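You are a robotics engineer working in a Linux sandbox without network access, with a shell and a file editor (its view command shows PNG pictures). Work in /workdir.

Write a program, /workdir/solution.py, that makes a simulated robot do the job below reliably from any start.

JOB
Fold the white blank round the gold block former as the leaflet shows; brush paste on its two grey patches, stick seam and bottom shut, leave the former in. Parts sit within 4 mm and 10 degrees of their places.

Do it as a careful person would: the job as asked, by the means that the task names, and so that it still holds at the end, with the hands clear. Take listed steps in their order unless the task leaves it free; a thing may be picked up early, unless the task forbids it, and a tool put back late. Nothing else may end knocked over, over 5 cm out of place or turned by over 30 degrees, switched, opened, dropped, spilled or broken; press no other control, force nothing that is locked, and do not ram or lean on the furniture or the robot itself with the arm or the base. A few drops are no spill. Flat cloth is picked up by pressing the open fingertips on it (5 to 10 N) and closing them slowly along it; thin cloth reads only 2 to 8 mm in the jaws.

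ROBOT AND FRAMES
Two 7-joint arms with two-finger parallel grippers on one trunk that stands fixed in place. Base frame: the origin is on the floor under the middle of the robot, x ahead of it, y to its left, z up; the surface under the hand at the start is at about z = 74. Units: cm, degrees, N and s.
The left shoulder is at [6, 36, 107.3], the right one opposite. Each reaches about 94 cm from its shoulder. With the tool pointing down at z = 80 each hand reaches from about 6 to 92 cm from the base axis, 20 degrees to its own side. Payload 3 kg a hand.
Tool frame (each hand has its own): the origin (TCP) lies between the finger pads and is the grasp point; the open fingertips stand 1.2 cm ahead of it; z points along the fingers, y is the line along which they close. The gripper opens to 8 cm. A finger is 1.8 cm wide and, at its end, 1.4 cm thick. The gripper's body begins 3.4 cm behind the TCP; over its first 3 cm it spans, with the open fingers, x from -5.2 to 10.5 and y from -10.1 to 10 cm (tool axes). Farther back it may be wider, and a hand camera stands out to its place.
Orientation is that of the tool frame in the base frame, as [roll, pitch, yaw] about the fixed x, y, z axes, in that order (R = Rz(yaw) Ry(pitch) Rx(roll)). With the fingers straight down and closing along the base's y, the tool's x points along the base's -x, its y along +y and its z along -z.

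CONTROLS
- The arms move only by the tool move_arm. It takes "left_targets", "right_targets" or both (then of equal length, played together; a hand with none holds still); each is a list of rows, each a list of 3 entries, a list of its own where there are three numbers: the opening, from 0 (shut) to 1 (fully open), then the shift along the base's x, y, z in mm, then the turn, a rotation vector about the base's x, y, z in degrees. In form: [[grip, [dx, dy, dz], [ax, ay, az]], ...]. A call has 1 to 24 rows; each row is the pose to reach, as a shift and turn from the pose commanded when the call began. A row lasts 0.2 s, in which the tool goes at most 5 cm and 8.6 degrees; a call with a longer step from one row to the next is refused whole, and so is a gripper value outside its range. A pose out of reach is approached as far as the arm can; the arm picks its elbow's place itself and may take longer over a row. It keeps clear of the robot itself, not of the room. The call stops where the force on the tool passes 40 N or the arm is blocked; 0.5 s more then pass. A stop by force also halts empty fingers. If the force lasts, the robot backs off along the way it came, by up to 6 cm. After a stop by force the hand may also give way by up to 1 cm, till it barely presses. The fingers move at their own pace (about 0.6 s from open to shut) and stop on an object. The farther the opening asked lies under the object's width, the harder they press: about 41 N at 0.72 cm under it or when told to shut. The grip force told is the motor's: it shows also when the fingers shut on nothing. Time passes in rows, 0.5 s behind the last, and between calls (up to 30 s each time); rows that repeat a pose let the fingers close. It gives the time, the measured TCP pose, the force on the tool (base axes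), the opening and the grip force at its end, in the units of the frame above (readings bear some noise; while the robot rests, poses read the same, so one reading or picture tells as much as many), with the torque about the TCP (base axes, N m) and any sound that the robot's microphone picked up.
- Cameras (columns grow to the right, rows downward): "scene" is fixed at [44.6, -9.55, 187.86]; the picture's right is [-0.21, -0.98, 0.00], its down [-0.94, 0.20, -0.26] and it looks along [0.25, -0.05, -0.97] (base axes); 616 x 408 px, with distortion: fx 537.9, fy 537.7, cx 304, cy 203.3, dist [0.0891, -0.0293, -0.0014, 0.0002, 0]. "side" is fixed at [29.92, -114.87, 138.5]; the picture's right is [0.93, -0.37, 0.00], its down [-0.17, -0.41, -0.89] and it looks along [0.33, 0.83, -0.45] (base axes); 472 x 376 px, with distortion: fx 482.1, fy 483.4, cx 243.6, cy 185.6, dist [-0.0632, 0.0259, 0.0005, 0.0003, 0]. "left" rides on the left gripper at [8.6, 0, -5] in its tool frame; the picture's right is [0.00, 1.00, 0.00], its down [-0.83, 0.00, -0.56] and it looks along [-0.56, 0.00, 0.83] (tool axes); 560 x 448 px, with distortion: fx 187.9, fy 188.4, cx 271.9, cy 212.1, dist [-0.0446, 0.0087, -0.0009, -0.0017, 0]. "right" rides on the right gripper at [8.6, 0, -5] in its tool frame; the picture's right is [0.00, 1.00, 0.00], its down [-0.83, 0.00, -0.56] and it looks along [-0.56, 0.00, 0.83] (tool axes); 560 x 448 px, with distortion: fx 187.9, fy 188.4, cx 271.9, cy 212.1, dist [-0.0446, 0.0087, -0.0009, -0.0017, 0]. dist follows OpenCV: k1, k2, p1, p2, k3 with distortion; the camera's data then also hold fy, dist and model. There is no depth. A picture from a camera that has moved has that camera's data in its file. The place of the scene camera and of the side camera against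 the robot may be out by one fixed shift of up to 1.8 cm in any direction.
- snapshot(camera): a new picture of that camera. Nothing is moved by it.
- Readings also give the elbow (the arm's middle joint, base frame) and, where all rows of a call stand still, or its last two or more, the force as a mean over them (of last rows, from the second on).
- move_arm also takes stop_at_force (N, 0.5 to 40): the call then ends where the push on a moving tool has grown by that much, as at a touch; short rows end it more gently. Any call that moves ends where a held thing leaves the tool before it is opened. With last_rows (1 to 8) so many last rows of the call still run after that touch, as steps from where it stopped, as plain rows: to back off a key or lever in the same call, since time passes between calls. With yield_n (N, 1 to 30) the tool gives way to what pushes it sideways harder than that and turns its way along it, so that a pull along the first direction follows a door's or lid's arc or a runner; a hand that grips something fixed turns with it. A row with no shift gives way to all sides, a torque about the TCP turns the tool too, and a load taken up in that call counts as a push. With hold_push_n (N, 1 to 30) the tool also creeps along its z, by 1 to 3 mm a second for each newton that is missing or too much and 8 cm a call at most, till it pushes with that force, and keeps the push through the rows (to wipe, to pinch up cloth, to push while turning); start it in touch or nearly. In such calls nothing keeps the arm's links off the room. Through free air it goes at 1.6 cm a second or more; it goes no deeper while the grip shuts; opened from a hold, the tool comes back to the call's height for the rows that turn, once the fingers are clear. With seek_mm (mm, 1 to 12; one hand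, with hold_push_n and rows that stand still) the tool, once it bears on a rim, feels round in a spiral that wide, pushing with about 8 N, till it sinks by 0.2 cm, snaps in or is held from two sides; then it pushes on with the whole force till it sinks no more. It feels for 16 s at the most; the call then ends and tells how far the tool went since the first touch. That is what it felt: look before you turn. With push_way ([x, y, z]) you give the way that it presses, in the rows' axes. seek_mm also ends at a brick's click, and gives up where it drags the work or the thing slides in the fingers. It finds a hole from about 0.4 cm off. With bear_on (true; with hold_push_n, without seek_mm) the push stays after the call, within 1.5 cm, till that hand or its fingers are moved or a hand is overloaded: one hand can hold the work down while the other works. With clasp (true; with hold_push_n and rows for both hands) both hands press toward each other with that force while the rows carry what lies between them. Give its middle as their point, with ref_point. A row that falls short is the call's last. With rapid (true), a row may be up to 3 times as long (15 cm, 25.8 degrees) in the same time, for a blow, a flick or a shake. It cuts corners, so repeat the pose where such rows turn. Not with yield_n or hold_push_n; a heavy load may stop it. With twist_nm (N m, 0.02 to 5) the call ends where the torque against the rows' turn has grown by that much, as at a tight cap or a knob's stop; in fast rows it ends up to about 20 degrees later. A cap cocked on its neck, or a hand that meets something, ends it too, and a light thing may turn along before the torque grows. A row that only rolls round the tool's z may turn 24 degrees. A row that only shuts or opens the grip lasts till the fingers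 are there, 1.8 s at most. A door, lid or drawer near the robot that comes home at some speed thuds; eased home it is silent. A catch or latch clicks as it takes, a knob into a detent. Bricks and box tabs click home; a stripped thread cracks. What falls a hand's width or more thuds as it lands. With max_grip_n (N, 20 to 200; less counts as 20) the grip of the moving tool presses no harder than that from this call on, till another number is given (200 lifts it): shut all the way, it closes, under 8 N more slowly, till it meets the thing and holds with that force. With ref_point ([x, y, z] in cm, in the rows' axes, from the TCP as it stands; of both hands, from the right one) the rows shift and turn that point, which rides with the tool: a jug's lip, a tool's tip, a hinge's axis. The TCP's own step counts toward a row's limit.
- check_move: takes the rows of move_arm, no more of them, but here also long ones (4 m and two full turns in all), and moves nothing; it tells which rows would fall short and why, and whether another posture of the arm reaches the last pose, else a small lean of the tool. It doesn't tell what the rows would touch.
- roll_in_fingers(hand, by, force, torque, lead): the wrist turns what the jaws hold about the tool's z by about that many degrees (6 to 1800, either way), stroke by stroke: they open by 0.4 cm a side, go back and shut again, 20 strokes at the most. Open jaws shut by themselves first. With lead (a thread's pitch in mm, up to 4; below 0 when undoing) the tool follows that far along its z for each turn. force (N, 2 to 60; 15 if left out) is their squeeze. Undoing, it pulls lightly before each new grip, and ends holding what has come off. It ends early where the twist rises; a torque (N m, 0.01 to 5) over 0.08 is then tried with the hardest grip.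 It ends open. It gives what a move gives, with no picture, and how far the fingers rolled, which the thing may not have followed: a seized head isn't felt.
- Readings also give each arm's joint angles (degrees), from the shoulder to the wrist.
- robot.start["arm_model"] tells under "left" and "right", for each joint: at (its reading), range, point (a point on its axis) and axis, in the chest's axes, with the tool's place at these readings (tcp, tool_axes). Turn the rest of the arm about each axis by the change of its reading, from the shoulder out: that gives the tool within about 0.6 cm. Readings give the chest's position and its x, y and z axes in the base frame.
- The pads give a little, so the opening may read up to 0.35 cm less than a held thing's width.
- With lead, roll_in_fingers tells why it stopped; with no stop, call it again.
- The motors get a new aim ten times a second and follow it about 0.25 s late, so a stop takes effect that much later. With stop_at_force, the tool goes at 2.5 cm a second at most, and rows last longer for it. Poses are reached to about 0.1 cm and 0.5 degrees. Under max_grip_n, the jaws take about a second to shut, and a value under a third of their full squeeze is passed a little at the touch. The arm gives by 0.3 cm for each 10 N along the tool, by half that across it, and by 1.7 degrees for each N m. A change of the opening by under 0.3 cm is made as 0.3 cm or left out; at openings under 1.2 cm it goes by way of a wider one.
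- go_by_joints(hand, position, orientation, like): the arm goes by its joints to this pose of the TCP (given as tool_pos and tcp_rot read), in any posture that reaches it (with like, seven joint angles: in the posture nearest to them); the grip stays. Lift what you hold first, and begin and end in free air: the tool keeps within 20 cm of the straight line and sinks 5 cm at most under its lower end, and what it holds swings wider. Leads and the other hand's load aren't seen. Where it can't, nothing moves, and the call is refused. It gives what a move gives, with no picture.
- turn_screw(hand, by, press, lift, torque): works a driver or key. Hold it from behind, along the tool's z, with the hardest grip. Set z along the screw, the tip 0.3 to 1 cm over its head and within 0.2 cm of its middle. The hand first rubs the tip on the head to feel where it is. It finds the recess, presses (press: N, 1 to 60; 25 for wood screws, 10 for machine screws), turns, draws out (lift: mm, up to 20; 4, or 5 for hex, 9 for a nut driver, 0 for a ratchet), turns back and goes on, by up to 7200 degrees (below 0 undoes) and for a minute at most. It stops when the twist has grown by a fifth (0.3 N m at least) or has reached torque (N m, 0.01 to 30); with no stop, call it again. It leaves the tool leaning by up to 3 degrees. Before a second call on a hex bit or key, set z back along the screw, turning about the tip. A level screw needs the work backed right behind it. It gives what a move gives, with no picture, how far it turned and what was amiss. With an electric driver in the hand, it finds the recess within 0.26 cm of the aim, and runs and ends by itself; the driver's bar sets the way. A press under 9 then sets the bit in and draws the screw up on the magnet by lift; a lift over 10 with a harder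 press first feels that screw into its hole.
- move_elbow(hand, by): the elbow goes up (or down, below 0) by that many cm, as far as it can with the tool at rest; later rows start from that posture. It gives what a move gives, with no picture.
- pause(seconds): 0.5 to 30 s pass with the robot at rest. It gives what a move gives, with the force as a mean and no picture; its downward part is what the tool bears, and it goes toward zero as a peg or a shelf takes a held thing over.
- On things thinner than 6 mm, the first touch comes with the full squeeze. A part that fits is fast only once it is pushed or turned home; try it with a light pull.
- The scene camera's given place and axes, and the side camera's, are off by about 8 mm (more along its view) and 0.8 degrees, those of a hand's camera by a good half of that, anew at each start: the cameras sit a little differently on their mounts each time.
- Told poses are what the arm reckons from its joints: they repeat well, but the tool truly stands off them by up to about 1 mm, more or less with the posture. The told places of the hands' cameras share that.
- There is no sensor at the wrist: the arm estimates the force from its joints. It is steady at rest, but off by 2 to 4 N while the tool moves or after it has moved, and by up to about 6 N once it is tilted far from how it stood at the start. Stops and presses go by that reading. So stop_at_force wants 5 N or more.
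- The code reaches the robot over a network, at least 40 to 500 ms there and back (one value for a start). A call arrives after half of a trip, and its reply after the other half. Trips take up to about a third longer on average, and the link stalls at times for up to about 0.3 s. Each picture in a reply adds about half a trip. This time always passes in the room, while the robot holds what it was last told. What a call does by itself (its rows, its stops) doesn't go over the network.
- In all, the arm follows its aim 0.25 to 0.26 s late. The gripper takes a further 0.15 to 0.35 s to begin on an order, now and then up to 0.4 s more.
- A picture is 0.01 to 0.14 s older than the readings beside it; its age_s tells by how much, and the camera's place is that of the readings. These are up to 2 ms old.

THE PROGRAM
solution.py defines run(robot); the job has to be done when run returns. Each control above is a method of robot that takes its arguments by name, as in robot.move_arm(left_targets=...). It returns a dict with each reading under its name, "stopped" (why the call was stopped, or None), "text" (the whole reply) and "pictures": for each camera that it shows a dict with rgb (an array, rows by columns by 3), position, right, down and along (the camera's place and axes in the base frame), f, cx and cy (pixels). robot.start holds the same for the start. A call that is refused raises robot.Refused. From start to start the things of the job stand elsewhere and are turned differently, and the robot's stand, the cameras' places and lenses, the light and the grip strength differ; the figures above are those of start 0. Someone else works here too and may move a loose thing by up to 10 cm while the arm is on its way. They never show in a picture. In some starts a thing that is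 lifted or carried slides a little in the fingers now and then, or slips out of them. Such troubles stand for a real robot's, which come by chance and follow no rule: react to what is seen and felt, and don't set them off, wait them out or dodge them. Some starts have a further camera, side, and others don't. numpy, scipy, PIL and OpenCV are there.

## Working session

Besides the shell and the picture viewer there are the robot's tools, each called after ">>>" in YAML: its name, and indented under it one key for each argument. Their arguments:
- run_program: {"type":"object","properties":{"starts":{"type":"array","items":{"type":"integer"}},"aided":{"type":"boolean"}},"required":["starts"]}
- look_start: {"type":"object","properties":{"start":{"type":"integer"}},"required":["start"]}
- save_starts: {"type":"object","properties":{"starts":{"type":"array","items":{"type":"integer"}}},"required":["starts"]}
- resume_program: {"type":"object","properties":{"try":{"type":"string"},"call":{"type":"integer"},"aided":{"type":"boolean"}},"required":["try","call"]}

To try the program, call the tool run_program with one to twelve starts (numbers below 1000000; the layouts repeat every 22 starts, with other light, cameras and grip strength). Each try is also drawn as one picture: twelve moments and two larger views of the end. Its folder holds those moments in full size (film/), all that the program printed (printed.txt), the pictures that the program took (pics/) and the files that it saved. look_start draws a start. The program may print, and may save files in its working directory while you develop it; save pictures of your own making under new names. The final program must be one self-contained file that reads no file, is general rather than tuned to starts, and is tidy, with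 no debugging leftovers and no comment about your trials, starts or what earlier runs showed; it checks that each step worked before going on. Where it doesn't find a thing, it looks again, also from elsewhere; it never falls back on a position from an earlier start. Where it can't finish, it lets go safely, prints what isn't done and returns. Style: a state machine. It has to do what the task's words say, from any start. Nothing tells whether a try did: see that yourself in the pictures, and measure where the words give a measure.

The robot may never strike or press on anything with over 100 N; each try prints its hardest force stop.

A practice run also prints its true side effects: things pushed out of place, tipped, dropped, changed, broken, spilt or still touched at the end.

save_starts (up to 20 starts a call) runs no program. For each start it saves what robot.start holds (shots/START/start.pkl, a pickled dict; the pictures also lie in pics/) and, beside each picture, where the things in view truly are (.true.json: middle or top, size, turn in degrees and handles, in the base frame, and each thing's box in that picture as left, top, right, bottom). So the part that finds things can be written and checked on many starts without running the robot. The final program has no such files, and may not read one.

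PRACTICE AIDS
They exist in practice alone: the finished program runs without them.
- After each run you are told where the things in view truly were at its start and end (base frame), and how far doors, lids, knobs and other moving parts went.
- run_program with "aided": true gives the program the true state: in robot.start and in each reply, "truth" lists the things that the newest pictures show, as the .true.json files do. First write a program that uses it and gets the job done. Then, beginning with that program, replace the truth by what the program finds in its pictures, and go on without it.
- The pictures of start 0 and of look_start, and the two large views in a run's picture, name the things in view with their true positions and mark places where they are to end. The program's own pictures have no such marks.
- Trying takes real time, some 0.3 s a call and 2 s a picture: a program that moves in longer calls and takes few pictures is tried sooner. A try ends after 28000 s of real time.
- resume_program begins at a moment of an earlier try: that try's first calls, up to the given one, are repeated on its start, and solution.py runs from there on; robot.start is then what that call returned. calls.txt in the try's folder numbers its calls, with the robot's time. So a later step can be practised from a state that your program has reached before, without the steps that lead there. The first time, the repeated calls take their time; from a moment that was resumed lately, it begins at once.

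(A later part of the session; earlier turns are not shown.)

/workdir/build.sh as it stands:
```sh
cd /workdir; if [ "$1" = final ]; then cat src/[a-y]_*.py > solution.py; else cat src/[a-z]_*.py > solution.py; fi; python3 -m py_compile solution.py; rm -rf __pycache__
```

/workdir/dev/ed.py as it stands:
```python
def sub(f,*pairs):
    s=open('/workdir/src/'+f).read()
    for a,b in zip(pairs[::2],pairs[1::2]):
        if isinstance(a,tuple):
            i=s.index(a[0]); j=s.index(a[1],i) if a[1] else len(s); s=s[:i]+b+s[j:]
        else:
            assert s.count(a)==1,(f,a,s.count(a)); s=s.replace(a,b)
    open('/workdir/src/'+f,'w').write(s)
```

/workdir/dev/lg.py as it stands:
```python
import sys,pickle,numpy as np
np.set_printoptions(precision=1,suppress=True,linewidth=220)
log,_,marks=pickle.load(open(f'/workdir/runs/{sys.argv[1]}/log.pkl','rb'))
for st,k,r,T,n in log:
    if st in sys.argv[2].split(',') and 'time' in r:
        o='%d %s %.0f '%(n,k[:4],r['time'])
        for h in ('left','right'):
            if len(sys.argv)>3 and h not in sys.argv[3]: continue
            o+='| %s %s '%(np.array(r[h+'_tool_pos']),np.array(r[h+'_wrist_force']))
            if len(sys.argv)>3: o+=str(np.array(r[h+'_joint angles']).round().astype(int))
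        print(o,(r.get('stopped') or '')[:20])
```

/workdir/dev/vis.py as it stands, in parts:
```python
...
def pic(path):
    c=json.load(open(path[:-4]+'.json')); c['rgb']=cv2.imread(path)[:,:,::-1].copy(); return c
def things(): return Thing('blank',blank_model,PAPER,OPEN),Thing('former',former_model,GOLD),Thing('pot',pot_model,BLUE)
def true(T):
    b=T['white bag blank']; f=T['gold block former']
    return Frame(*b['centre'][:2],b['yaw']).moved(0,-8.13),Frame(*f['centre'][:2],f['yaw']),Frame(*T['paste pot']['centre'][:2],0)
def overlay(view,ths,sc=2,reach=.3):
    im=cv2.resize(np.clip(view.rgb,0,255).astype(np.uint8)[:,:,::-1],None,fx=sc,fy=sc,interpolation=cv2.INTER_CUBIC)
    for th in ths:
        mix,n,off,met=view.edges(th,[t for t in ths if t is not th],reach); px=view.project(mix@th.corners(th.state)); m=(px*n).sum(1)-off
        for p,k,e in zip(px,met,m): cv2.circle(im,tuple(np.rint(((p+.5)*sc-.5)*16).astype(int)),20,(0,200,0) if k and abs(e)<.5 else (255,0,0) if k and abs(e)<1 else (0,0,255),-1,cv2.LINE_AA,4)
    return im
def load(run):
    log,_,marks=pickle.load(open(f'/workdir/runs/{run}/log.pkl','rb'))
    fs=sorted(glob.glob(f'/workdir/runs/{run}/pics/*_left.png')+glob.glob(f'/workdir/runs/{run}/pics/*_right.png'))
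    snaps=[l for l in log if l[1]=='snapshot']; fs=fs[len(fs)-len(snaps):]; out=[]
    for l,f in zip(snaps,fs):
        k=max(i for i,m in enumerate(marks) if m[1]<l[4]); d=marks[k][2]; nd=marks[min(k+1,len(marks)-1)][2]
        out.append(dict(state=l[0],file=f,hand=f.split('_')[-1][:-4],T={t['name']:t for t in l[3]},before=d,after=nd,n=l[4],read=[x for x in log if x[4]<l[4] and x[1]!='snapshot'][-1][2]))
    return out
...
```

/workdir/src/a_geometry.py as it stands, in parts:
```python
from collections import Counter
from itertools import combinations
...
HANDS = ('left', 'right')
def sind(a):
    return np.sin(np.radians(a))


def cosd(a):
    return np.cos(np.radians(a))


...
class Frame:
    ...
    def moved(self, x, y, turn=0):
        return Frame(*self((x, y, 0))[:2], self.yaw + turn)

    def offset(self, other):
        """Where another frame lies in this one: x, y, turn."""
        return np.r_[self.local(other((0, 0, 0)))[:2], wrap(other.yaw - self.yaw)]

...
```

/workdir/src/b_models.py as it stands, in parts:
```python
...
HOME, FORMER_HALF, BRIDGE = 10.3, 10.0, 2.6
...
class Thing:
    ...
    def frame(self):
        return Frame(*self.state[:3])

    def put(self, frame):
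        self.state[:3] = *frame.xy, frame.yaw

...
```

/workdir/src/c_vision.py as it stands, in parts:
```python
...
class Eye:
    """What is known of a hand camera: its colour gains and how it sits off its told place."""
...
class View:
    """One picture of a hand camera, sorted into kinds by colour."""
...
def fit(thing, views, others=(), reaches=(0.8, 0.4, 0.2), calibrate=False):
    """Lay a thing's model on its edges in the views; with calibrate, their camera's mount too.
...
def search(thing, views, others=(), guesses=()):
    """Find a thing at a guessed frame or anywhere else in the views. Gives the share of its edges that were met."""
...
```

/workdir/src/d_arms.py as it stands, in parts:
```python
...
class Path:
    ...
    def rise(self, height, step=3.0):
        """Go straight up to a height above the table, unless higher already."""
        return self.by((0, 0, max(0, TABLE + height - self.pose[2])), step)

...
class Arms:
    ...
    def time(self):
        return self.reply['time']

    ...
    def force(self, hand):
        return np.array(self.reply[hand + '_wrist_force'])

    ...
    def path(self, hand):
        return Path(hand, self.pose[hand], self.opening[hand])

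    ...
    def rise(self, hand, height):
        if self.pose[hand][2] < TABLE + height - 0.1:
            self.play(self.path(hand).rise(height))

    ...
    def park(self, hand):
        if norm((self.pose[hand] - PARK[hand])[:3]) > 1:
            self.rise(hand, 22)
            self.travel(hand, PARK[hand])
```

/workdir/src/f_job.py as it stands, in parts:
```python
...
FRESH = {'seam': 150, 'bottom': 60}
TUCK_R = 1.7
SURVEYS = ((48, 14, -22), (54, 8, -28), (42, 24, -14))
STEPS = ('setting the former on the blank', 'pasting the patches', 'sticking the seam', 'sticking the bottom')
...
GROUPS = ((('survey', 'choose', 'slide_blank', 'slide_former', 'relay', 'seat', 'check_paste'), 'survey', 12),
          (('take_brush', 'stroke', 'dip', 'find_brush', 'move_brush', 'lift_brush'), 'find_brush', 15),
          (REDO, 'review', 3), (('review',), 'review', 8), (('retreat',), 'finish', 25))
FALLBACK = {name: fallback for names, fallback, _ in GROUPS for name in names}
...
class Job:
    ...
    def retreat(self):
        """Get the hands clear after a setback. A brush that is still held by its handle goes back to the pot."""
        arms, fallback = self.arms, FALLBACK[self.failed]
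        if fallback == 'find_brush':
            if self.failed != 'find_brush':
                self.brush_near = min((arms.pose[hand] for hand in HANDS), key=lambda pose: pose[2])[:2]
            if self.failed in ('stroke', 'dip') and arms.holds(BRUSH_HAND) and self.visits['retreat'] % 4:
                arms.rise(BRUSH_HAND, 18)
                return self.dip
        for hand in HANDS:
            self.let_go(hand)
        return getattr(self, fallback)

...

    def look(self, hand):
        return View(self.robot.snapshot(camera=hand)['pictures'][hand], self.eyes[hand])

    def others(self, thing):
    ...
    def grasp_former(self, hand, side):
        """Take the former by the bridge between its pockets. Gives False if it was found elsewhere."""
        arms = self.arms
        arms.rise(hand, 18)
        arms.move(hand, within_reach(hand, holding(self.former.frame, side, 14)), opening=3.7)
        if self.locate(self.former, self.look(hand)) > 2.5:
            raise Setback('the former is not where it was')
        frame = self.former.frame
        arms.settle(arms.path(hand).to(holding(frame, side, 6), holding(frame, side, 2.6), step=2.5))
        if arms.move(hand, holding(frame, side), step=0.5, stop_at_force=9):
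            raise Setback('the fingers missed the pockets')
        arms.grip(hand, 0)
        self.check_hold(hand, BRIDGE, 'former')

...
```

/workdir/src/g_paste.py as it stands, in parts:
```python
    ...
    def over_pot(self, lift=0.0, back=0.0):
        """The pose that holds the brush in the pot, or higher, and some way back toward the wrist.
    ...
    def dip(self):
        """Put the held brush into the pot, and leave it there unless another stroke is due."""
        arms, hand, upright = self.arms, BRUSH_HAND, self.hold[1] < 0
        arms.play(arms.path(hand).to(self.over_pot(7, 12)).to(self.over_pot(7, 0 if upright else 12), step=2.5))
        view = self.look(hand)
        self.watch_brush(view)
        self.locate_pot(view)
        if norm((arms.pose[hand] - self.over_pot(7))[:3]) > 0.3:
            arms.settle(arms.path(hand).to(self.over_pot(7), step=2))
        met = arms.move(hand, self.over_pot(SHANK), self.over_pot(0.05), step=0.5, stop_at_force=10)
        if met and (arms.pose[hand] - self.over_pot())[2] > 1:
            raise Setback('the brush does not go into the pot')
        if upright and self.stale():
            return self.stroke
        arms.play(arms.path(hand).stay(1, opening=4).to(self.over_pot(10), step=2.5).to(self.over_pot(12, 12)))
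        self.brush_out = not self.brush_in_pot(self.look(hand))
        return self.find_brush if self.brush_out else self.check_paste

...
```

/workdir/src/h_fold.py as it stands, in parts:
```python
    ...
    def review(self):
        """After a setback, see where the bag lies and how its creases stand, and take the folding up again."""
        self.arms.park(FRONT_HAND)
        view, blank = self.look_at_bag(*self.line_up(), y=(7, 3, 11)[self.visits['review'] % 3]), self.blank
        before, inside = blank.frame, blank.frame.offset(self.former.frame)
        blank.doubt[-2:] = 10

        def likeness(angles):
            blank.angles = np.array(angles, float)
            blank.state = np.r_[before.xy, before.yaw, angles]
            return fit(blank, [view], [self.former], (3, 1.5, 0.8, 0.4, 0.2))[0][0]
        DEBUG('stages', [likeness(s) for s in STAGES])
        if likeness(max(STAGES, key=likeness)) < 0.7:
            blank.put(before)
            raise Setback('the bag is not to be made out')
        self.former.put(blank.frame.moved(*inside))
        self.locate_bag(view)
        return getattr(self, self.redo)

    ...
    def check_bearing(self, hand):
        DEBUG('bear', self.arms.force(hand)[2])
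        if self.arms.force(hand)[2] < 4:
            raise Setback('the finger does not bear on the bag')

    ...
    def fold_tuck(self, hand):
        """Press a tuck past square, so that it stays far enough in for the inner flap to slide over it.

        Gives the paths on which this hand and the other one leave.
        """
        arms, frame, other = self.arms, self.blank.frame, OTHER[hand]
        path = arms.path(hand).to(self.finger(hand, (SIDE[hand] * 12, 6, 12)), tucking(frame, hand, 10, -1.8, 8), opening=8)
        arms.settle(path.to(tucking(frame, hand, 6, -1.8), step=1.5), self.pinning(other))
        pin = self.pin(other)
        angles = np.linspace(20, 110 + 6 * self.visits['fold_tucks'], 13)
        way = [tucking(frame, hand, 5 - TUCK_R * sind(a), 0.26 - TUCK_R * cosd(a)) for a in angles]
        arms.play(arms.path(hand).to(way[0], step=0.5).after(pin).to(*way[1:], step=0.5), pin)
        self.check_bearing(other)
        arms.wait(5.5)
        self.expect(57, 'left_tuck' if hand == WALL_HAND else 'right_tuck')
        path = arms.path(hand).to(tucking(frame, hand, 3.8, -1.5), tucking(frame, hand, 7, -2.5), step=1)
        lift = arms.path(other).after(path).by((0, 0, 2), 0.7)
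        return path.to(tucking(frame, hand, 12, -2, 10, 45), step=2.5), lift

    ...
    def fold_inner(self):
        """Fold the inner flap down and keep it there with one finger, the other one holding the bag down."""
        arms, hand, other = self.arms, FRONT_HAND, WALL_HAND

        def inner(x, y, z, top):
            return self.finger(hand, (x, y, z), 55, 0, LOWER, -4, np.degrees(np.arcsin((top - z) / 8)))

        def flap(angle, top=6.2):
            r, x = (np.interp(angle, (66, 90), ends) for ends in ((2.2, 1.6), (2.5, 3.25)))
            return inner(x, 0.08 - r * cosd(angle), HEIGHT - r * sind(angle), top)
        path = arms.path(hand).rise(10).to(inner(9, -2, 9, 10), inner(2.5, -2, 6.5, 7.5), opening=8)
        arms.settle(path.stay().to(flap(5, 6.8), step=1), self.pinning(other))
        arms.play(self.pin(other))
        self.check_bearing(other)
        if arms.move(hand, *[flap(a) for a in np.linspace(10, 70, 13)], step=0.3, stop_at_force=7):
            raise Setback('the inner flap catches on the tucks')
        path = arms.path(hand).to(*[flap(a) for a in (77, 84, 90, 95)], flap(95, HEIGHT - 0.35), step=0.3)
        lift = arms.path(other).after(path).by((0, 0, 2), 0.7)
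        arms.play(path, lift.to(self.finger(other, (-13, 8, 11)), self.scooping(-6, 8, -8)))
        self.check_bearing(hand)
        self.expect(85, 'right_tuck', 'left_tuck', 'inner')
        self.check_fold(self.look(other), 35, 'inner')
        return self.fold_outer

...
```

```bash
cd /workdir; cat > dev/t1.py <<'E'
exec(open('/workdir/dev/vis.py').read())
S=load('050_start46')
sv=[s for s in S if s['state']=='survey'][:7]
print([(s['n'],s['file'][-14:]) for s in sv])
eyes={h:Eye() for h in HANDS}
V=[View(pic(s['file']),eyes[s['hand']]) for s in sv]
b,f,p=things()
T={}
for s in sv: T.update(s['T'])
tb,tf,tp=true(T)
for th,o in ((f,[]),(b,[f]),(p,[])):
    print(th.name,search(th,V[2:4],o,[th.frame]+[x.frame.moved(0,-HOME) for x in o]),th.state)
print(tb.xy,tb.yaw,tf.xy,tf.yaw)
print(fit(b,V[4:7],[f],(2,1.2,.6,.3,.2),calibrate=True),b.state,eyes['left'].mount)
cv2.imwrite('/workdir/pics/a.png',np.hstack([overlay(v,[b,f],1) for v in V[4:7]]))
E
python3 dev/t1.py
```

```text
[(2, 's/002_left.png'), (3, '/003_right.png'), (5, 's/005_left.png'), (6, '/006_right.png'), (9, 's/010_left.png'), (11, 's/013_left.png'), (14, 's/017_left.png')]
former 0.9482758620689655 [72.76  1.19 94.1 ]
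blank 0.9811320754716981 [ 60.68 -17.82 246.53   3.34   7.78  10.57  22.01  24.3   24.13  21.87  25.69]
pot 0.9298245614035088 [ 79.12 -47.08  -0.34]
[ 61.02 -18.02] -113.0 [73.   1.2] 95.0
(array([0.61, 0.97, 0.93]), array([207, 207, 151])) [ 61.02 -17.97 246.85   3.25   8.1    9.3   19.97  24.09  23.28  21.83  25.49] [-0.22  0.47 -0.48 -0.13 -0.47 -0.31]
```

View /workdir/pics/a.png

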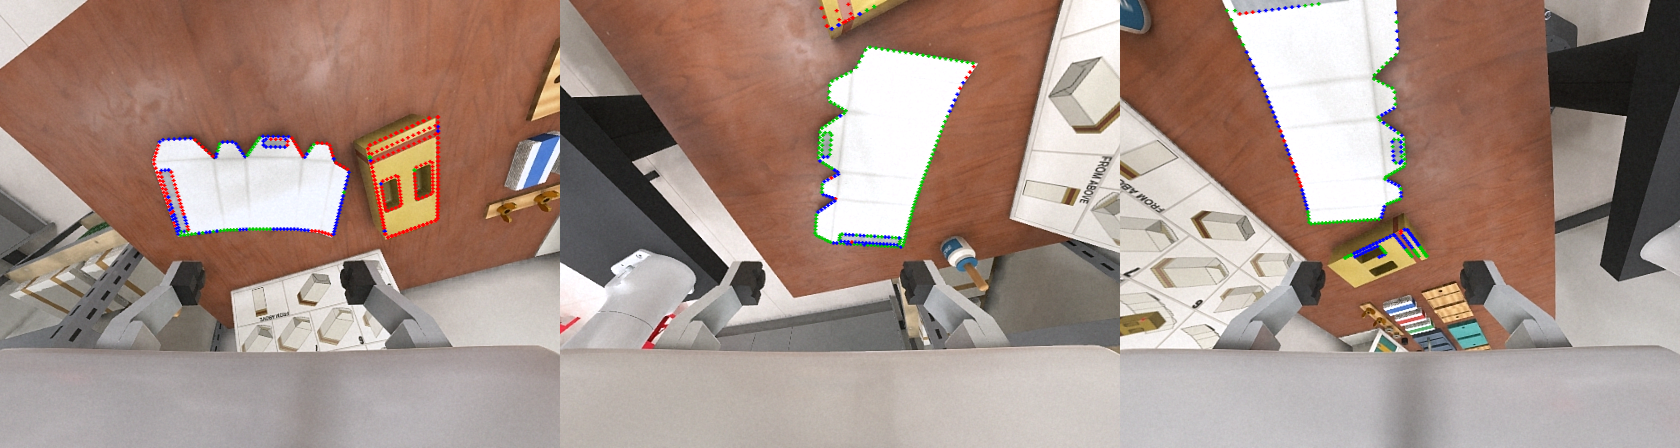

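```bash
cd /workdir; python3 dev/lg.py 050_start46 survey left | head -14; sed -n 1,14p runs/050_start46/calls.txt | cut -c1-200; cat runs/050_start46/pics/010_left.json; cat runs/050_start46/pics/013_left.json
```

```text
1 move 2 | [ 48.  14. 107.] [-1.  -1.2 -0.2] [ 24 -10   3 129   3  65  25] 
4 move 4 | [ 48.  14. 107.] [-2.8  0.7  1. ] [ 23 -19   7 143  -8  43  34] 
7 go_b 9 | [ 47.9  14.  107. ] [-2.7  0.8  1.3] [ 23 -19   7 143  -8  43  34] 
8 move 11 | [ 59.1 -17.8 101. ] [-1.3  0.6  1.6] [ 36  44  14  62 -11  75  28] 
10 move 14 | [ 59.2 -17.7 100.9] [-2.   0.8  1. ] [ 29  46  27  63 -20  75 -54] 
12 move 18 | [ 59.2 -17.7 101. ] [-2.8 -0.2  1.6] [43 43  4 64 -3 73 86] 
13 move 20 | [ 59.2 -17.7 101. ] [-2.  -1.3  1.6] [ 45  43   0  64   0  73 108] 
15 move 26 | [ 54.   8. 107.] [-1.2 -0.4  1.2] [ 26   4   4 113   2  68  29] 
18 move 28 | [ 54.   8. 107.] [-2.5  0.5  1.9] [ 27  -4   5 128 -11  44  39] 
21 go_b 33 | [ 54.   8. 107.] [-2.4 -0.4  2.1] [ 27  -4   5 128 -11  44  39] 
22 move 35 | [ 59.2 -17.6 101. ] [-1.3  0.3  1.8] [38 44 12 62 -9 75 27] 
24 move 38 | [ 59.3 -17.6 101. ] [-1.5  0.1  1.3] [ 30  46  25  63 -19  75 -55] 
26 move 42 | [ 59.3 -17.6 101. ] [-1.2 -0.1  0.7] [44 43  2 64 -2 73 85] 
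27 move 44 | [ 59.3 -17.6 101. ] [-0.3 -0.3  2. ] [ 46  43  -2  63   1  73 107] 
1 2.1 s move_arm
2 2.2 s snapshot
3 2.3 s snapshot
4 4.3 s move_arm
5 4.4 s snapshot
6 4.5 s snapshot
7 8.7 s go_by_joints
8 10.9 s move_arm
9 11.0 s snapshot
10 13.8 s move_arm
11 13.9 s snapshot
12 18.3 s move_arm
13 19.6 s move_arm
14 19.7 s snapshot
{"position": [51.2, -14.69, 106.19], "right": [0.3824, 0.9239, 0.0045], "down": [0.7652, -0.3194, 0.559], "along": [0.518, -0.2103, -0.8291], "f": 187.9, "cx": 271.9, "cy": 212.1, "fy": 188.4, "dist": [-0.0446, 0.0087, -0.0009, -0.0017, 0], "model": "radial", "age_s": 0.136}{"position": [61.81, -9.59, 106.15], "right": [0.953, -0.3032, 0.0017], "down": [-0.2525, -0.7905, 0.558], "along": [-0.1678, -0.5321, -0.8299], "f": 187.9, "cx": 271.9, "cy": 212.1, "fy": 188.4, "dist": [-0.0446, 0.0087, -0.0009, -0.0017, 0], "model": "radial", "age_s": 0.131}
```

```bash
cd /workdir; cat > dev/t1.py <<'E'
exec(open('/workdir/dev/vis.py').read())
S=load('050_start46')
sv=[s for s in S if s['state']=='survey']
T={}
for s in sv: T.update(s['T'])
tb,tf,tp=true(T)
for s in sv[4:7]+sv[11:14]:
    b,f,p=things(); b.put(tb); f.put(tf)
    e=Eye(); e.__dict__.update(sv[-1]['after']['eyes'][s['hand']]); P=pic(s['file']); v=View(P,e)
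    print(s['n'],s['hand'],P['age_s'],fit(b,[v],[f],(1.5,.8,.4,.2))[0],tb.offset(b.frame))
E
python3 dev/t1.py
```

```text
9 left 0.136 [1.] [ 0.11  0.08 -0.27]
11 left 0.131 [1.] [-0.21 -0.02 -0.05]
14 left 0.111 [1.] [-0.   -0.11  0.06]
23 left 0.111 [1.] [ 0.04 -0.02 -0.07]
25 left 0.116 [1.] [-0.04 -0.05 -0.2 ]
28 left 0.13 [1.] [-0.   -0.08 -0.22]
```

```bash
cd /workdir; for s in 46 50 52 53 54; do cat runs/050_start$s/saved.txt; python3 dev/lg.py 050_start$s fold_inner,fold_outer; done
```

```text
held 1.0 4 [0.28 0.28]; held 1.0 4 [0.24 0.23]; held 1.0 4 [0.43 0.41]; held 0.94 70 [0.16 0.2 ]; held 0.92 72 [0.13 0.11]; held 0.94 72 [0.1  0.13]; held 0.89 74 [0.17 0.13]; left 0.99; f=8 ls=50 obf=23 rs=2 sf=54; right 0.84; f=89 ls=90 rs=91 sf=90; bear 18.3; bear 15.0; right_tuck 1.0; left_tuck 1.0; lt=59 rt=64; bear 14.2; bear 10.2; inner 0.64; ibf=87 lt=88 rt=88
330 move 677 | [56.2  8.8 84.5] [0.5 0.7 0.9] | [37.5 -4.2 81.7] [ 3.1 -0.1  0. ]  
331 move 680 | [54.4  1.7 81.6] [-0.9  1.   1.3] | [37.4 -4.3 81.7] [0.6 0.4 0.5]  
332 move 682 | [54.4  1.8 81.6] [-0.9  1.1  0.9] | [37.6 -4.2 80.4] [ 1.9 -1.3 14.2]  
333 move 686 | [53.3  1.8 80.3] [ 2.6 -0.4  0.6] | [37.6 -4.2 80.4] [ 2.7 -0.5 14.5]  
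334 move 691 | [52.1  2.6 80.4] [ 1.6  0.6 10.2] | [ 60.4 -13.6  82.4] [0.2 0.1 1.2]  
336 move 694 | [52.1  2.5 80.4] [1.6 1.  9.8] | [59.8 -6.4 75.7] [-0.1  0.9  1.7]  
337 move 698 | [52.1  2.6 80.4] [1.8 0.8 9.3] | [55.  -6.3 77.6] [ 0.9 -0.6 -0.3]  
338 move 701 | [52.1  2.5 80.4] [0.6 1.  9.6] | [54.5 -6.3 77.6] [ 2.  -0.5  1.6]  
held 0.96 56 [0.25 0.29]; held 0.97 60 [0.1  0.18]; held 1.0 60 [0.11 0.14]; held 0.97 60 [0.16 0.21]; left 1.0; f=8 ls=51 obf=23 rs=2 sf=54; right 0.84; f=89 ls=90 rs=91 sf=88; bear 14.2; bear 16.0; right_tuck 1.0; left_tuck 0.86; lt=56 rt=61; bear 10.9; bear 16.5; right_tuck 0.76; left_tuck 0.57; lt=62 rt=66; bear 15.4; bear 8.3; inner 0.67; ibf=92 lt=92 rt=92
199 move 418 | [56.   9.  84.6] [ 0.2  1.1 -0.6] | [37.5 -4.  81.7] [-0.1  1.3  1.1]  
200 move 422 | [54.2  2.  81.5] [-3.   0.2 -1.4] | [37.5 -4.  81.7] [-2.   0.5  1.2]  
201 move 423 | [54.1  2.  81.6] [-3.4  0.4 -1.9] | [37.5 -4.  81.7] [-1.9  0.8  1.1]  
202 move 425 | [54.1  2.  81.6] [-3.3  0.5 -1.9] | [37.7 -3.9 80.5] [ 0.  -0.1 17.1]  
203 move 428 | [53.1  2.2 80.4] [-2.4 -0.6 -2.3] | [37.7 -3.9 80.5] [-0.7  0.3 15.7]  
204 move 434 | [51.9  2.8 80.5] [-2.   0.1  3.6] | [ 60.1 -13.3  82.4] [-1.3 -0.2  0. ]  
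233 move 506 | [54.3  9.3 84.5] [ 0.8  0.3 -1.3] | [35.9 -4.1 81.7] [1.3 1.6 1.3]  
234 move 510 | [52.6  2.4 81.5] [-2.2  1.  -1.3] | [35.9 -4.2 81.7] [ 0.2  1.6 -0.3]  
235 move 511 | [52.8  2.5 81.5] [-1.9  1.6 -1.8] | [35.9 -4.2 81.7] [ 0.1  1.5 -0.2]  
236 move 513 | [52.8  2.5 81.5] [-1.9  1.5 -1.9] | [36.1 -4.1 80.5] [ 0.8  1.4 15.4]  
237 move 516 | [51.6  2.7 80.3] [-2.6 -0.5 -1.7] | [36.1 -4.1 80.5] [ 0.9  1.3 14.7]  
238 move 522 | [50.5  3.2 80.4] [-0.7  0.2  8.3] | [ 59.3 -12.7  82.5] [-0.5  0.9  1.4]  
240 move 524 | [50.5  3.2 80.4] [-0.4 -0.1  7.8] | [58.4 -5.6 75.6] [ 2.7 -0.7  1.4]  
241 move 529 | [50.4  3.2 80.4] [-0.4  0.   7.4] | [53.7 -5.6 77.5] [2.7 0.  1.2]  
242 move 532 | [50.4  3.2 80.4] [-1.1  0.1  7.7] | [53.1 -5.6 77.5] [ 3.3 -0.1  1.5]  
held 0.94 68 [0.14 0.15]; held 0.94 68 [0.03 0.04]; held 0.94 68 [0.15 0.14]; held 0.94 68 [0.12 0.11]; left 1.0; f=8 ls=51 obf=23 rs=2 sf=54; right 0.84; f=89 ls=90 rs=91 sf=90; bear 16.8; bear 13.1; right_tuck 1.0; left_tuck 0.89; lt=55 rt=60; bear 14.7; bear 11.2; inner 0.63; ibf=90 lt=89 rt=89
116 move 288 | [55.7  9.3 84.6] [0.8 0.2 0.6] | [37.5 -4.3 81.7] [-3.9  1.5  2. ]  
117 move 293 | [54.   2.2 81.6] [0.7 0.  2. ] | [37.5 -4.2 81.7] [-3.7  1.8  1.3]  
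118 move 295 | [54.   2.2 81.6] [ 0.2 -0.6  2.8] | [37.7 -4.1 80.4] [-4.2 -0.1 14.7]  
119 move 299 | [52.9  2.3 80.4] [1.8 0.2 3.7] | [37.7 -4.2 80.4] [-4.2  0.4 14.4]  
120 move 304 | [51.7  3.  80.5] [ 0.7  1.1 11.2] | [ 60.4 -12.9  82.5] [-3.3  1.3  1.6]  
122 move 308 | [51.7  3.  80.5] [ 0.7  1.2 10.6] | [59.5 -5.8 75.7] [-2.3  0.8  1.8]  
123 move 313 | [51.7  3.  80.5] [ 0.6  1.2 10.5] | [54.8 -5.8 77.6] [-2.2  1.5  3.1]  
124 move 316 | [51.6  2.9 80.5] [-0.1  1.5 10.8] | [54.3 -5.8 77.6] [0.1 2.2 1.3]  
held 0.94 68 [0.13 0.12]; held 0.94 72 [0.24 0.37]; held 0.92 72 [0.17 0.19]; held 0.91 70 [0.13 0.23]; left 1.0; f=8 ls=51 obf=23 rs=3 sf=53; right 0.83; f=89 ls=89 rs=91 sf=90; bear 15.6; bear 15.6; right_tuck 1.0; left_tuck 0.96; lt=54 rt=56; bear 14.1; bear 11.3; inner 0.68; ibf=85 lt=87 rt=87
114 move 257 | [52.8  9.2 84.5] [ 1.1 -1.   1. ] | [34.9 -4.  81.7] [ 1.6  2.6 -1.5]  
115 move 260 | [51.   2.3 81.5] [0.9 0.5 0.5] | [34.9 -4.  81.7] [1.7 2.5 1.2]  
116 move 262 | [51.   2.2 81.5] [0.  0.4 0.6] | [34.9 -4.  81.7] [1.8 2.8 1.5]  
117 move 263 | [51.   2.2 81.6] [-0.5  0.4  0.7] | [35.  -4.  80.4] [ 2.5  3.7 14.1]  
118 move 267 | [49.9  2.3 80.3] [2.7 1.  1.5] | [35.  -4.  80.4] [ 3.   3.1 14.1]  
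119 move 272 | [48.7  3.  80.4] [ 2.  -0.9 11.3] | [ 57.2 -13.   82.4] [0.4 1.5 0.5]  
121 move 275 | [48.7  3.  80.4] [ 2.4 -0.5 11. ] | [56.6 -6.  75.7] [1.1 1.1 1.9]  
122 move 276 | [48.7  3.  80.4] [ 2.3 -0.3 10.5] | [56.4 -5.9 75.6] [0.9 1.8 1.7]  
123 move 280 | [48.7  3.  80.4] [ 1.7  0.1 10.3] | [51.7 -5.9 77.5] [1.9 1.6 0. ]  
124 move 284 | [48.7  3.  80.4] [ 1.  -0.1 10. ] | [51.2 -5.8 77.5] [ 3.8  3.2 -1.1]  
held 0.94 68 [0.04 0.04]; held 0.92 72 [0.21 0.29]; held 0.89 72 [0.15 0.18]; held 0.86 74 [0.05 0.15]; left 1.0; f=8 ls=51 obf=23 rs=2 sf=54; right 0.84; f=89 ls=90 rs=91 sf=89; bear 13.0; bear 12.7; right_tuck 0.98; left_tuck 0.81; lt=59 rt=60; bear 13.3; bear 8.9; inner 0.68; ibf=90 lt=89 rt=89
103 move 254 | [55.7 12.1 84.5] [ 0.4 -0.4 -0.2] | [37.7 -1.6 81.8] [ 2.2 -1.3  0.6]  
104 move 258 | [54.   5.  81.5] [-1.2 -1.  -1.1] | [37.7 -1.6 81.8] [ 1.9 -0.7  0. ]  
105 move 259 | [54.1  5.1 81.6] [ 0.2 -0.9 -1.6] | [37.8 -1.6 81.7] [ 1.9 -1.   0.3]  
106 move 261 | [54.1  5.1 81.6] [ 0.  -1.  -1.5] | [37.8 -1.6 80.4] [ 2.3 -0.6 13.3]  
107 move 265 | [53.   5.2 80.3] [-0.1 -2.2 -2.2] | [37.8 -1.6 80.4] [ 1.7  0.1 12.9]  
108 move 270 | [51.8  5.8 80.5] [ 1.7 -1.4  8.9] | [ 60.6 -10.   82.4] [ 3.3  2.1 -1.3]  
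110 move 273 | [51.8  5.8 80.5] [ 1.7 -1.   8.5] | [59.8 -2.9 75.7] [ 1.9  1.1 -2.1]  
111 move 275 | [51.8  5.8 80.5] [ 1.9 -1.1  8.1] | [59.8 -3.1 75.7] [ 1.8  1.4 -2.7]  
112 move 279 | [51.8  5.8 80.5] [ 1.3 -1.6  7.6] | [55.1 -3.  77.5] [ 4.5  0.7 -2.3]  
113 move 283 | [51.8  5.8 80.4] [ 0.  -1.4  7.7] | [54.5 -3.  77.6] [ 4.1  0.6 -1.5]  
```

```bash
cd /workdir; python3 dev/lg.py 050_start50 lift_brush,dip,retreat right | sed -n 1,30p; python3 dev/lg.py 050_start46 lift_brush,dip right | sed -n 1,32p;  cat > dev/t1.py <<'E'
exec(open('/workdir/dev/vis.py').read())
for r in ('050_start50','050_start46'):
  S=load(r)
  for s in S:
    if s['state']=='dip':
        T=s['T']; print(r,s['n'],s['file'][-14:],T.get('paste pot',{}).get('centre'),s['after']['things'][2][0],{k:v for k,v in T.get('paste pot brush',{}).items() if k in('centre','tilt')}, s['before']['rest']['hold'], s['before']['rest']['held'].ravel())
E
python3 dev/t1.py
```

```text
29 move 50 | [61.9  8.7 90.3] [ 2.8 -0.1 -0.7] [   7   49   43   84  -35   62 -181] 
116 move 216 | [ 62.7 -19.2  93.7] [ 2.4 -0.6 -0.3] [   1   22   13  109   12   60 -130] 
117 move 217 | [ 62.6 -19.2  79.6] [1.  0.8 0.2] [   1   37   12  110   11   45 -132] 
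118 move 220 | [ 62.7 -19.2  75.7] [ 0.5 -1.3  2. ] [   2   42   12  108   10   41 -132] 
119 move 221 | [ 62.7 -19.2  75.7] [ 0.5 -1.3  2.2] [   2   42   12  108   10   41 -132] 
120 move 225 | [ 58. -20.  94.] [ 2.3  1.  -1.2] [  8  10   9 127  -2  43 -92] 
121 move 228 | [ 60.3 -36.3  90.9] [-1.8 -3.9 -3. ] [ 25  24  -6 126 -82  75 -31] 
123 move 231 | [ 64.6 -47.7  90.8] [-0.2 -3.1 -3.3] [ 17  27 -13 123 -93  65 -32] 
124 move 232 | [ 64.4 -47.7  90.8] [ 1.9 -3.8 -3.1] [ 17  27 -13 123 -93  66 -31] 
125 move 235 | [ 64.2 -47.   84.9] [ 1.4 -4.8  0. ] [ 18  35 -14 120 -92  65 -26] stopped in row 15 (r
126 move 236 | [ 64.2 -47.   84.9] [-1.5 -5.8 -1. ] [ 18  35 -14 120 -92  65 -26] stopped in row 2 (ri
127 move 238 | [ 64.2 -47.   84.9] [-1.2 -5.4 -1. ] [ 18  35 -14 120 -92  65 -26] 
128 move 240 | [ 62.9 -43.4  88. ] [-1.  -4.4 -2.2] [ 22  30 -12 124 -89  68 -28] 
152 move 285 | [ 64.1 -46.6  91.1] [-0.6  0.3 -1.9] [  7  19 -15 121 -16  38  90] 
154 move 288 | [ 64.  -46.7  84.1] [-0.8 -1.  -0.5] [  7  27 -15 121 -16  30  92] 
160 move 304 | [ 63.9 -46.6  91. ] [ 1.9 -0.6 -1.4] [  8  19 -16 121 -16  38  90] 
162 move 308 | [ 63.9 -46.7  84. ] [ 2.2 -1.2 -1.3] [  5  27 -14 121 -17  31  92] 
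163 move 311 | [ 62.8 -34.8  96. ] [ 0.2 -2.7 -2.8] [ 15  12 -10 122 -18  48 102] 
205 move 436 | [ 60.1 -13.3  82.4] [0.1 1.8 0.6] [ 14  39   1 100  29  68  35] 
206 move 438 | [ 62.  -14.7  88. ] [ 1.2 -0.5 -1.2] [13 35  0 96 27 74 37] 
133 move 232 | [71.9 -8.1 93.7] [0.6 0.2 1.1] [   1   58   39   56  -23   90 -147] 
134 move 234 | [71.9 -8.1 79.6] [1.4 0.1 1.5] [   2   68   35   58  -26   78 -148] 
135 move 236 | [71.9 -8.1 75.6] [ 0.4 -0.2  0.8] [   3   72   34   55  -26   76 -148] 
136 move 238 | [71.9 -8.1 75.7] [1.3 0.1 0.6] [   3   72   34   56  -26   76 -148] 
137 move 243 | [ 58. -20.  94.] [1.  1.4 1.2] [-20  12  37 127 -11  44 -85] 
138 move 246 | [ 76.5 -38.7  90.8] [ 0.4  0.6 -1.6] [  8  44   6  94 -89  77 -44] 
140 move 248 | [ 80.8 -50.1  90.8] [-0.3  1.4  0.2] [  0  48   2  86 -94  68 -48] 
141 move 252 | [ 80.5 -49.3  84.1] [0.3 1.6 5.2] [  0  56   2  82 -96  69 -43] 
142 move 256 | [ 76.6 -38.8  95.8] [ 0.2  1.6 -1.4] [  6  38   7  96 -88  78 -48] 
192 move 354 | [71.9 -9.4 93.6] [1.2 0.9 1.7] [  -1   57   39   58  -24   90 -150] 
193 move 356 | [71.9 -9.3 79.6] [-0.3  0.6  0. ] [   1   67   35   60  -26   78 -150] 
194 move 357 | [71.9 -9.5 79.6] [-0.3 -0.9  0.9] [   0   67   35   60  -26   78 -150] 
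195 move 359 | [71.9 -9.4 75.6] [ 1.1 -0.2  0.8] [   2   71   34   58  -27   76 -150] 
196 move 361 | [71.9 -9.4 75.5] [0.1 1.9 1.1] [   2   72   34   57  -27   76 -150] 
197 move 366 | [ 58.  -20.1  94. ] [ 0.6 -0.1 -0.6] [-19  12  37 127 -11  44 -86] 
198 move 369 | [ 76.6 -38.9  90.8] [-0.5  0.6 -0.7] [  6  44   7  94 -90  78 -44] 
200 move 371 | [ 80.8 -50.3  90.7] [ 0.1  0.7 -0.1] [  0  48   2  86 -94  68 -48] 
201 move 372 | [ 80.9 -50.1  90.8] [-0.5  1.6 -0.1] [  0  48   2  86 -94  68 -48] 
202 move 376 | [ 80.6 -49.3  84.1] [-0.2  1.2  3.4] [  1  56   1  82 -95  68 -43] 
203 move 380 | [ 76.8 -38.8  95.7] [ 0.6  1.5 -0.1] [  9  38   4  95 -87  76 -48] 
252 move 476 | [ 69.  -23.1  93.6] [1.9 0.  0.6] [-12  22  23 118   4  28 -40] 
253 move 478 | [ 69.  -23.1  79.7] [ 0.9 -1.1  0.1] [ -8  39  18 116   0  13 -39] 
254 move 478 | [ 69.  -23.1  79.6] [ 1.6 -0.6  1.7] [ -8  39  18 116   0  13 -39] 
255 move 481 | [ 69.  -23.1  75.6] [1.6 0.3 0. ] [ -6  44  17 114  -1  10 -40] 
256 move 482 | [ 69.  -23.1  75.6] [ 1.7 -0.6  1.7] [ -7  44  17 113  -1  10 -40] 
257 move 488 | [ 58.  -20.   93.9] [ 2.1  2.  -0.5] [-16  12  33 127 -10  44 -86] 
258 move 490 | [ 76.6 -38.8  90.8] [0.6 1.3 0.4] [  9  44   4  94 -88  77 -44] 
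260 move 492 | [ 80.8 -50.2  90.6] [ 0.9  2.2 -2. ] [  1  48   0  86 -92  66 -48] 
261 move 494 | [ 80.8 -50.1  90.8] [ 0.6  1.9 -1.3] [  2  48  -1  86 -92  66 -48] 
262 move 497 | [ 80.6 -49.3  84.2] [-0.8  0.5  5.4] [  2  56   0  82 -94  68 -43] 
263 move 501 | [ 76.7 -39.   95.8] [ 1.1 -1.1  0.5] [  8  38   5  96 -88  77 -48] 
283 move 542 | [ 80.5 -48.8  91. ] [-0.5  0.3 -1. ] [ -1  46  -8  75 -10  56  84] 
050_start50 122 /150_right.png [64.0, -46.7, 77.1] [ 64.14 -46.74 -13.41] {'centre': [60.2, -35.9, 87.2], 'tilt': 12} (290, 76) [-3.36 -0.    0.66 -8.54 -0.    1.07]
050_start50 153 /185_right.png [64.0, -46.7, 77.1] [ 63.99 -46.55  -3.1 ] {'centre': [64.0, -46.7, 87.9], 'tilt': 0} (95, -15) [ 0.93 -0.    3.48  2.28 -0.    8.5 ]
050_start50 161 /194_right.png [64.0, -46.7, 77.1] [ 63.95 -46.62  -4.79] {'centre': [63.9, -46.8, 87.8], 'tilt': 0} (95, -15) [ 0.93 -0.    3.48  2.28 -0.    8.5 ]
050_start50 164 /198_right.png [64.0, -46.7, 77.1] [ 63.95 -46.62  -4.79] {'centre': [63.9, -46.8, 80.8], 'tilt': 0} (95, -15) [ 0.93 -0.    3.48  2.28 -0.    8.5 ]
050_start46 139 /170_right.png [80.3, -48.9, 77.1] [ 80.35 -49.05   9.94] {'centre': [76.4, -38.5, 87.8], 'tilt': 9} (290, 76) [-3.37  0.    0.63 -8.56  0.    0.98]
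050_start46 143 /174_right.png [80.3, -48.9, 77.1] [ 80.35 -49.05   9.94] {'centre': [80.3, -48.8, 80.8], 'tilt': 0} (290, 76) [-3.37  0.    0.63 -8.56  0.    0.98]
050_start46 199 /237_right.png [80.4, -48.9, 77.1] [ 80.43 -49.04  10.29] {'centre': [76.5, -38.6, 87.8], 'tilt': 9} (290, 76) [-3.41  0.    0.51 -8.6   0.    0.87]
050_start46 204 /242_right.png [80.4, -48.9, 77.1] [ 80.43 -49.04  10.29] {'centre': [80.4, -48.9, 80.8], 'tilt': 0} (290, 76) [-3.41  0.    0.51 -8.6   0.    0.87]
050_start46 259 /302_right.png [80.4, -48.9, 77.1] [ 80.4  -49.05  11.  ] {'centre': [76.5, -38.5, 87.7], 'tilt': 9} (290, 76) [-3.39  0.    0.55 -8.58  0.    0.93]
050_start46 264 /307_right.png [80.4, -48.9, 77.1] [ 80.4  -49.05  11.  ] {'centre': [80.4, -48.8, 80.8], 'tilt': 0} (290, 76) [-3.39  0.    0.55 -8.58  0.    0.93]
050_start46 284 /329_right.png [80.4, -48.9, 77.1] [ 80.42 -48.9    2.22] {'centre': [80.5, -48.8, 87.8], 'tilt': 0} (95, -15) [ 0.93 -0.    3.48  2.28 -0.    8.5 ]
050_start46 292 /337_right.png [80.4, -48.9, 77.1] [ 80.47 -48.89   1.75] {'centre': [80.4, -48.9, 87.8], 'tilt': 0} (95, -15) [ 0.93 -0.    3.48  2.28 -0.    8.5 ]
050_start46 295 /341_right.png [80.4, -48.9, 77.1] [ 80.47 -48.89   1.75] {'centre': [80.5, -48.9, 80.8], 'tilt': 0} (95, -15) [ 0.93 -0.    3.48  2.28 -0.    8.5 ]
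```

```bash
cd /workdir; cat > dev/e1.py <<'E'
import sys; sys.path.insert(0,'/workdir/dev')
from ed import sub
sub('a_geometry.py','from collections import Counter','import time\nfrom collections import Counter')
sub('f_job.py',
"""    def look(self, hand):
""","""    def look(self, hand):
        time.sleep(PICTURE_DELAY)
""",
"TUCK_R = 1.7\n","TUCK_RADIUS = 1.7\n# A picture is a little older than its readings, so the arm has to be at rest for so long before.\nPICTURE_DELAY = 0.3\n",
"""        for hand in HANDS:
            self.arms.rise(hand, 24)
""","""        for hand in HANDS:
            self.arms.park(hand)
""",
"'find_brush', 15)","'find_brush', 30)","'finish', 25)","'finish', 40)",
"Take the former by the bridge between its pockets. Gives False if it was found elsewhere.","Take the former by the bridge between its pockets.")
sub('g_paste.py',"self.over_pot())[2] > 1:","self.over_pot())[2] > 1.5:")
sub('h_fold.py',"(7, 3, 11)","(3, 7, 11)","HEIGHT - 0.35","HEIGHT - 0.45","force(hand)[2] < 4","force(hand)[2] < 3",
"5 - TUCK_R * sind(a), 0.26 - TUCK_R * cosd(a)","5 - TUCK_RADIUS * sind(a), 0.26 - TUCK_RADIUS * cosd(a)")
E
python3 dev/e1.py; sh build.sh
```

```text
(no output)
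```

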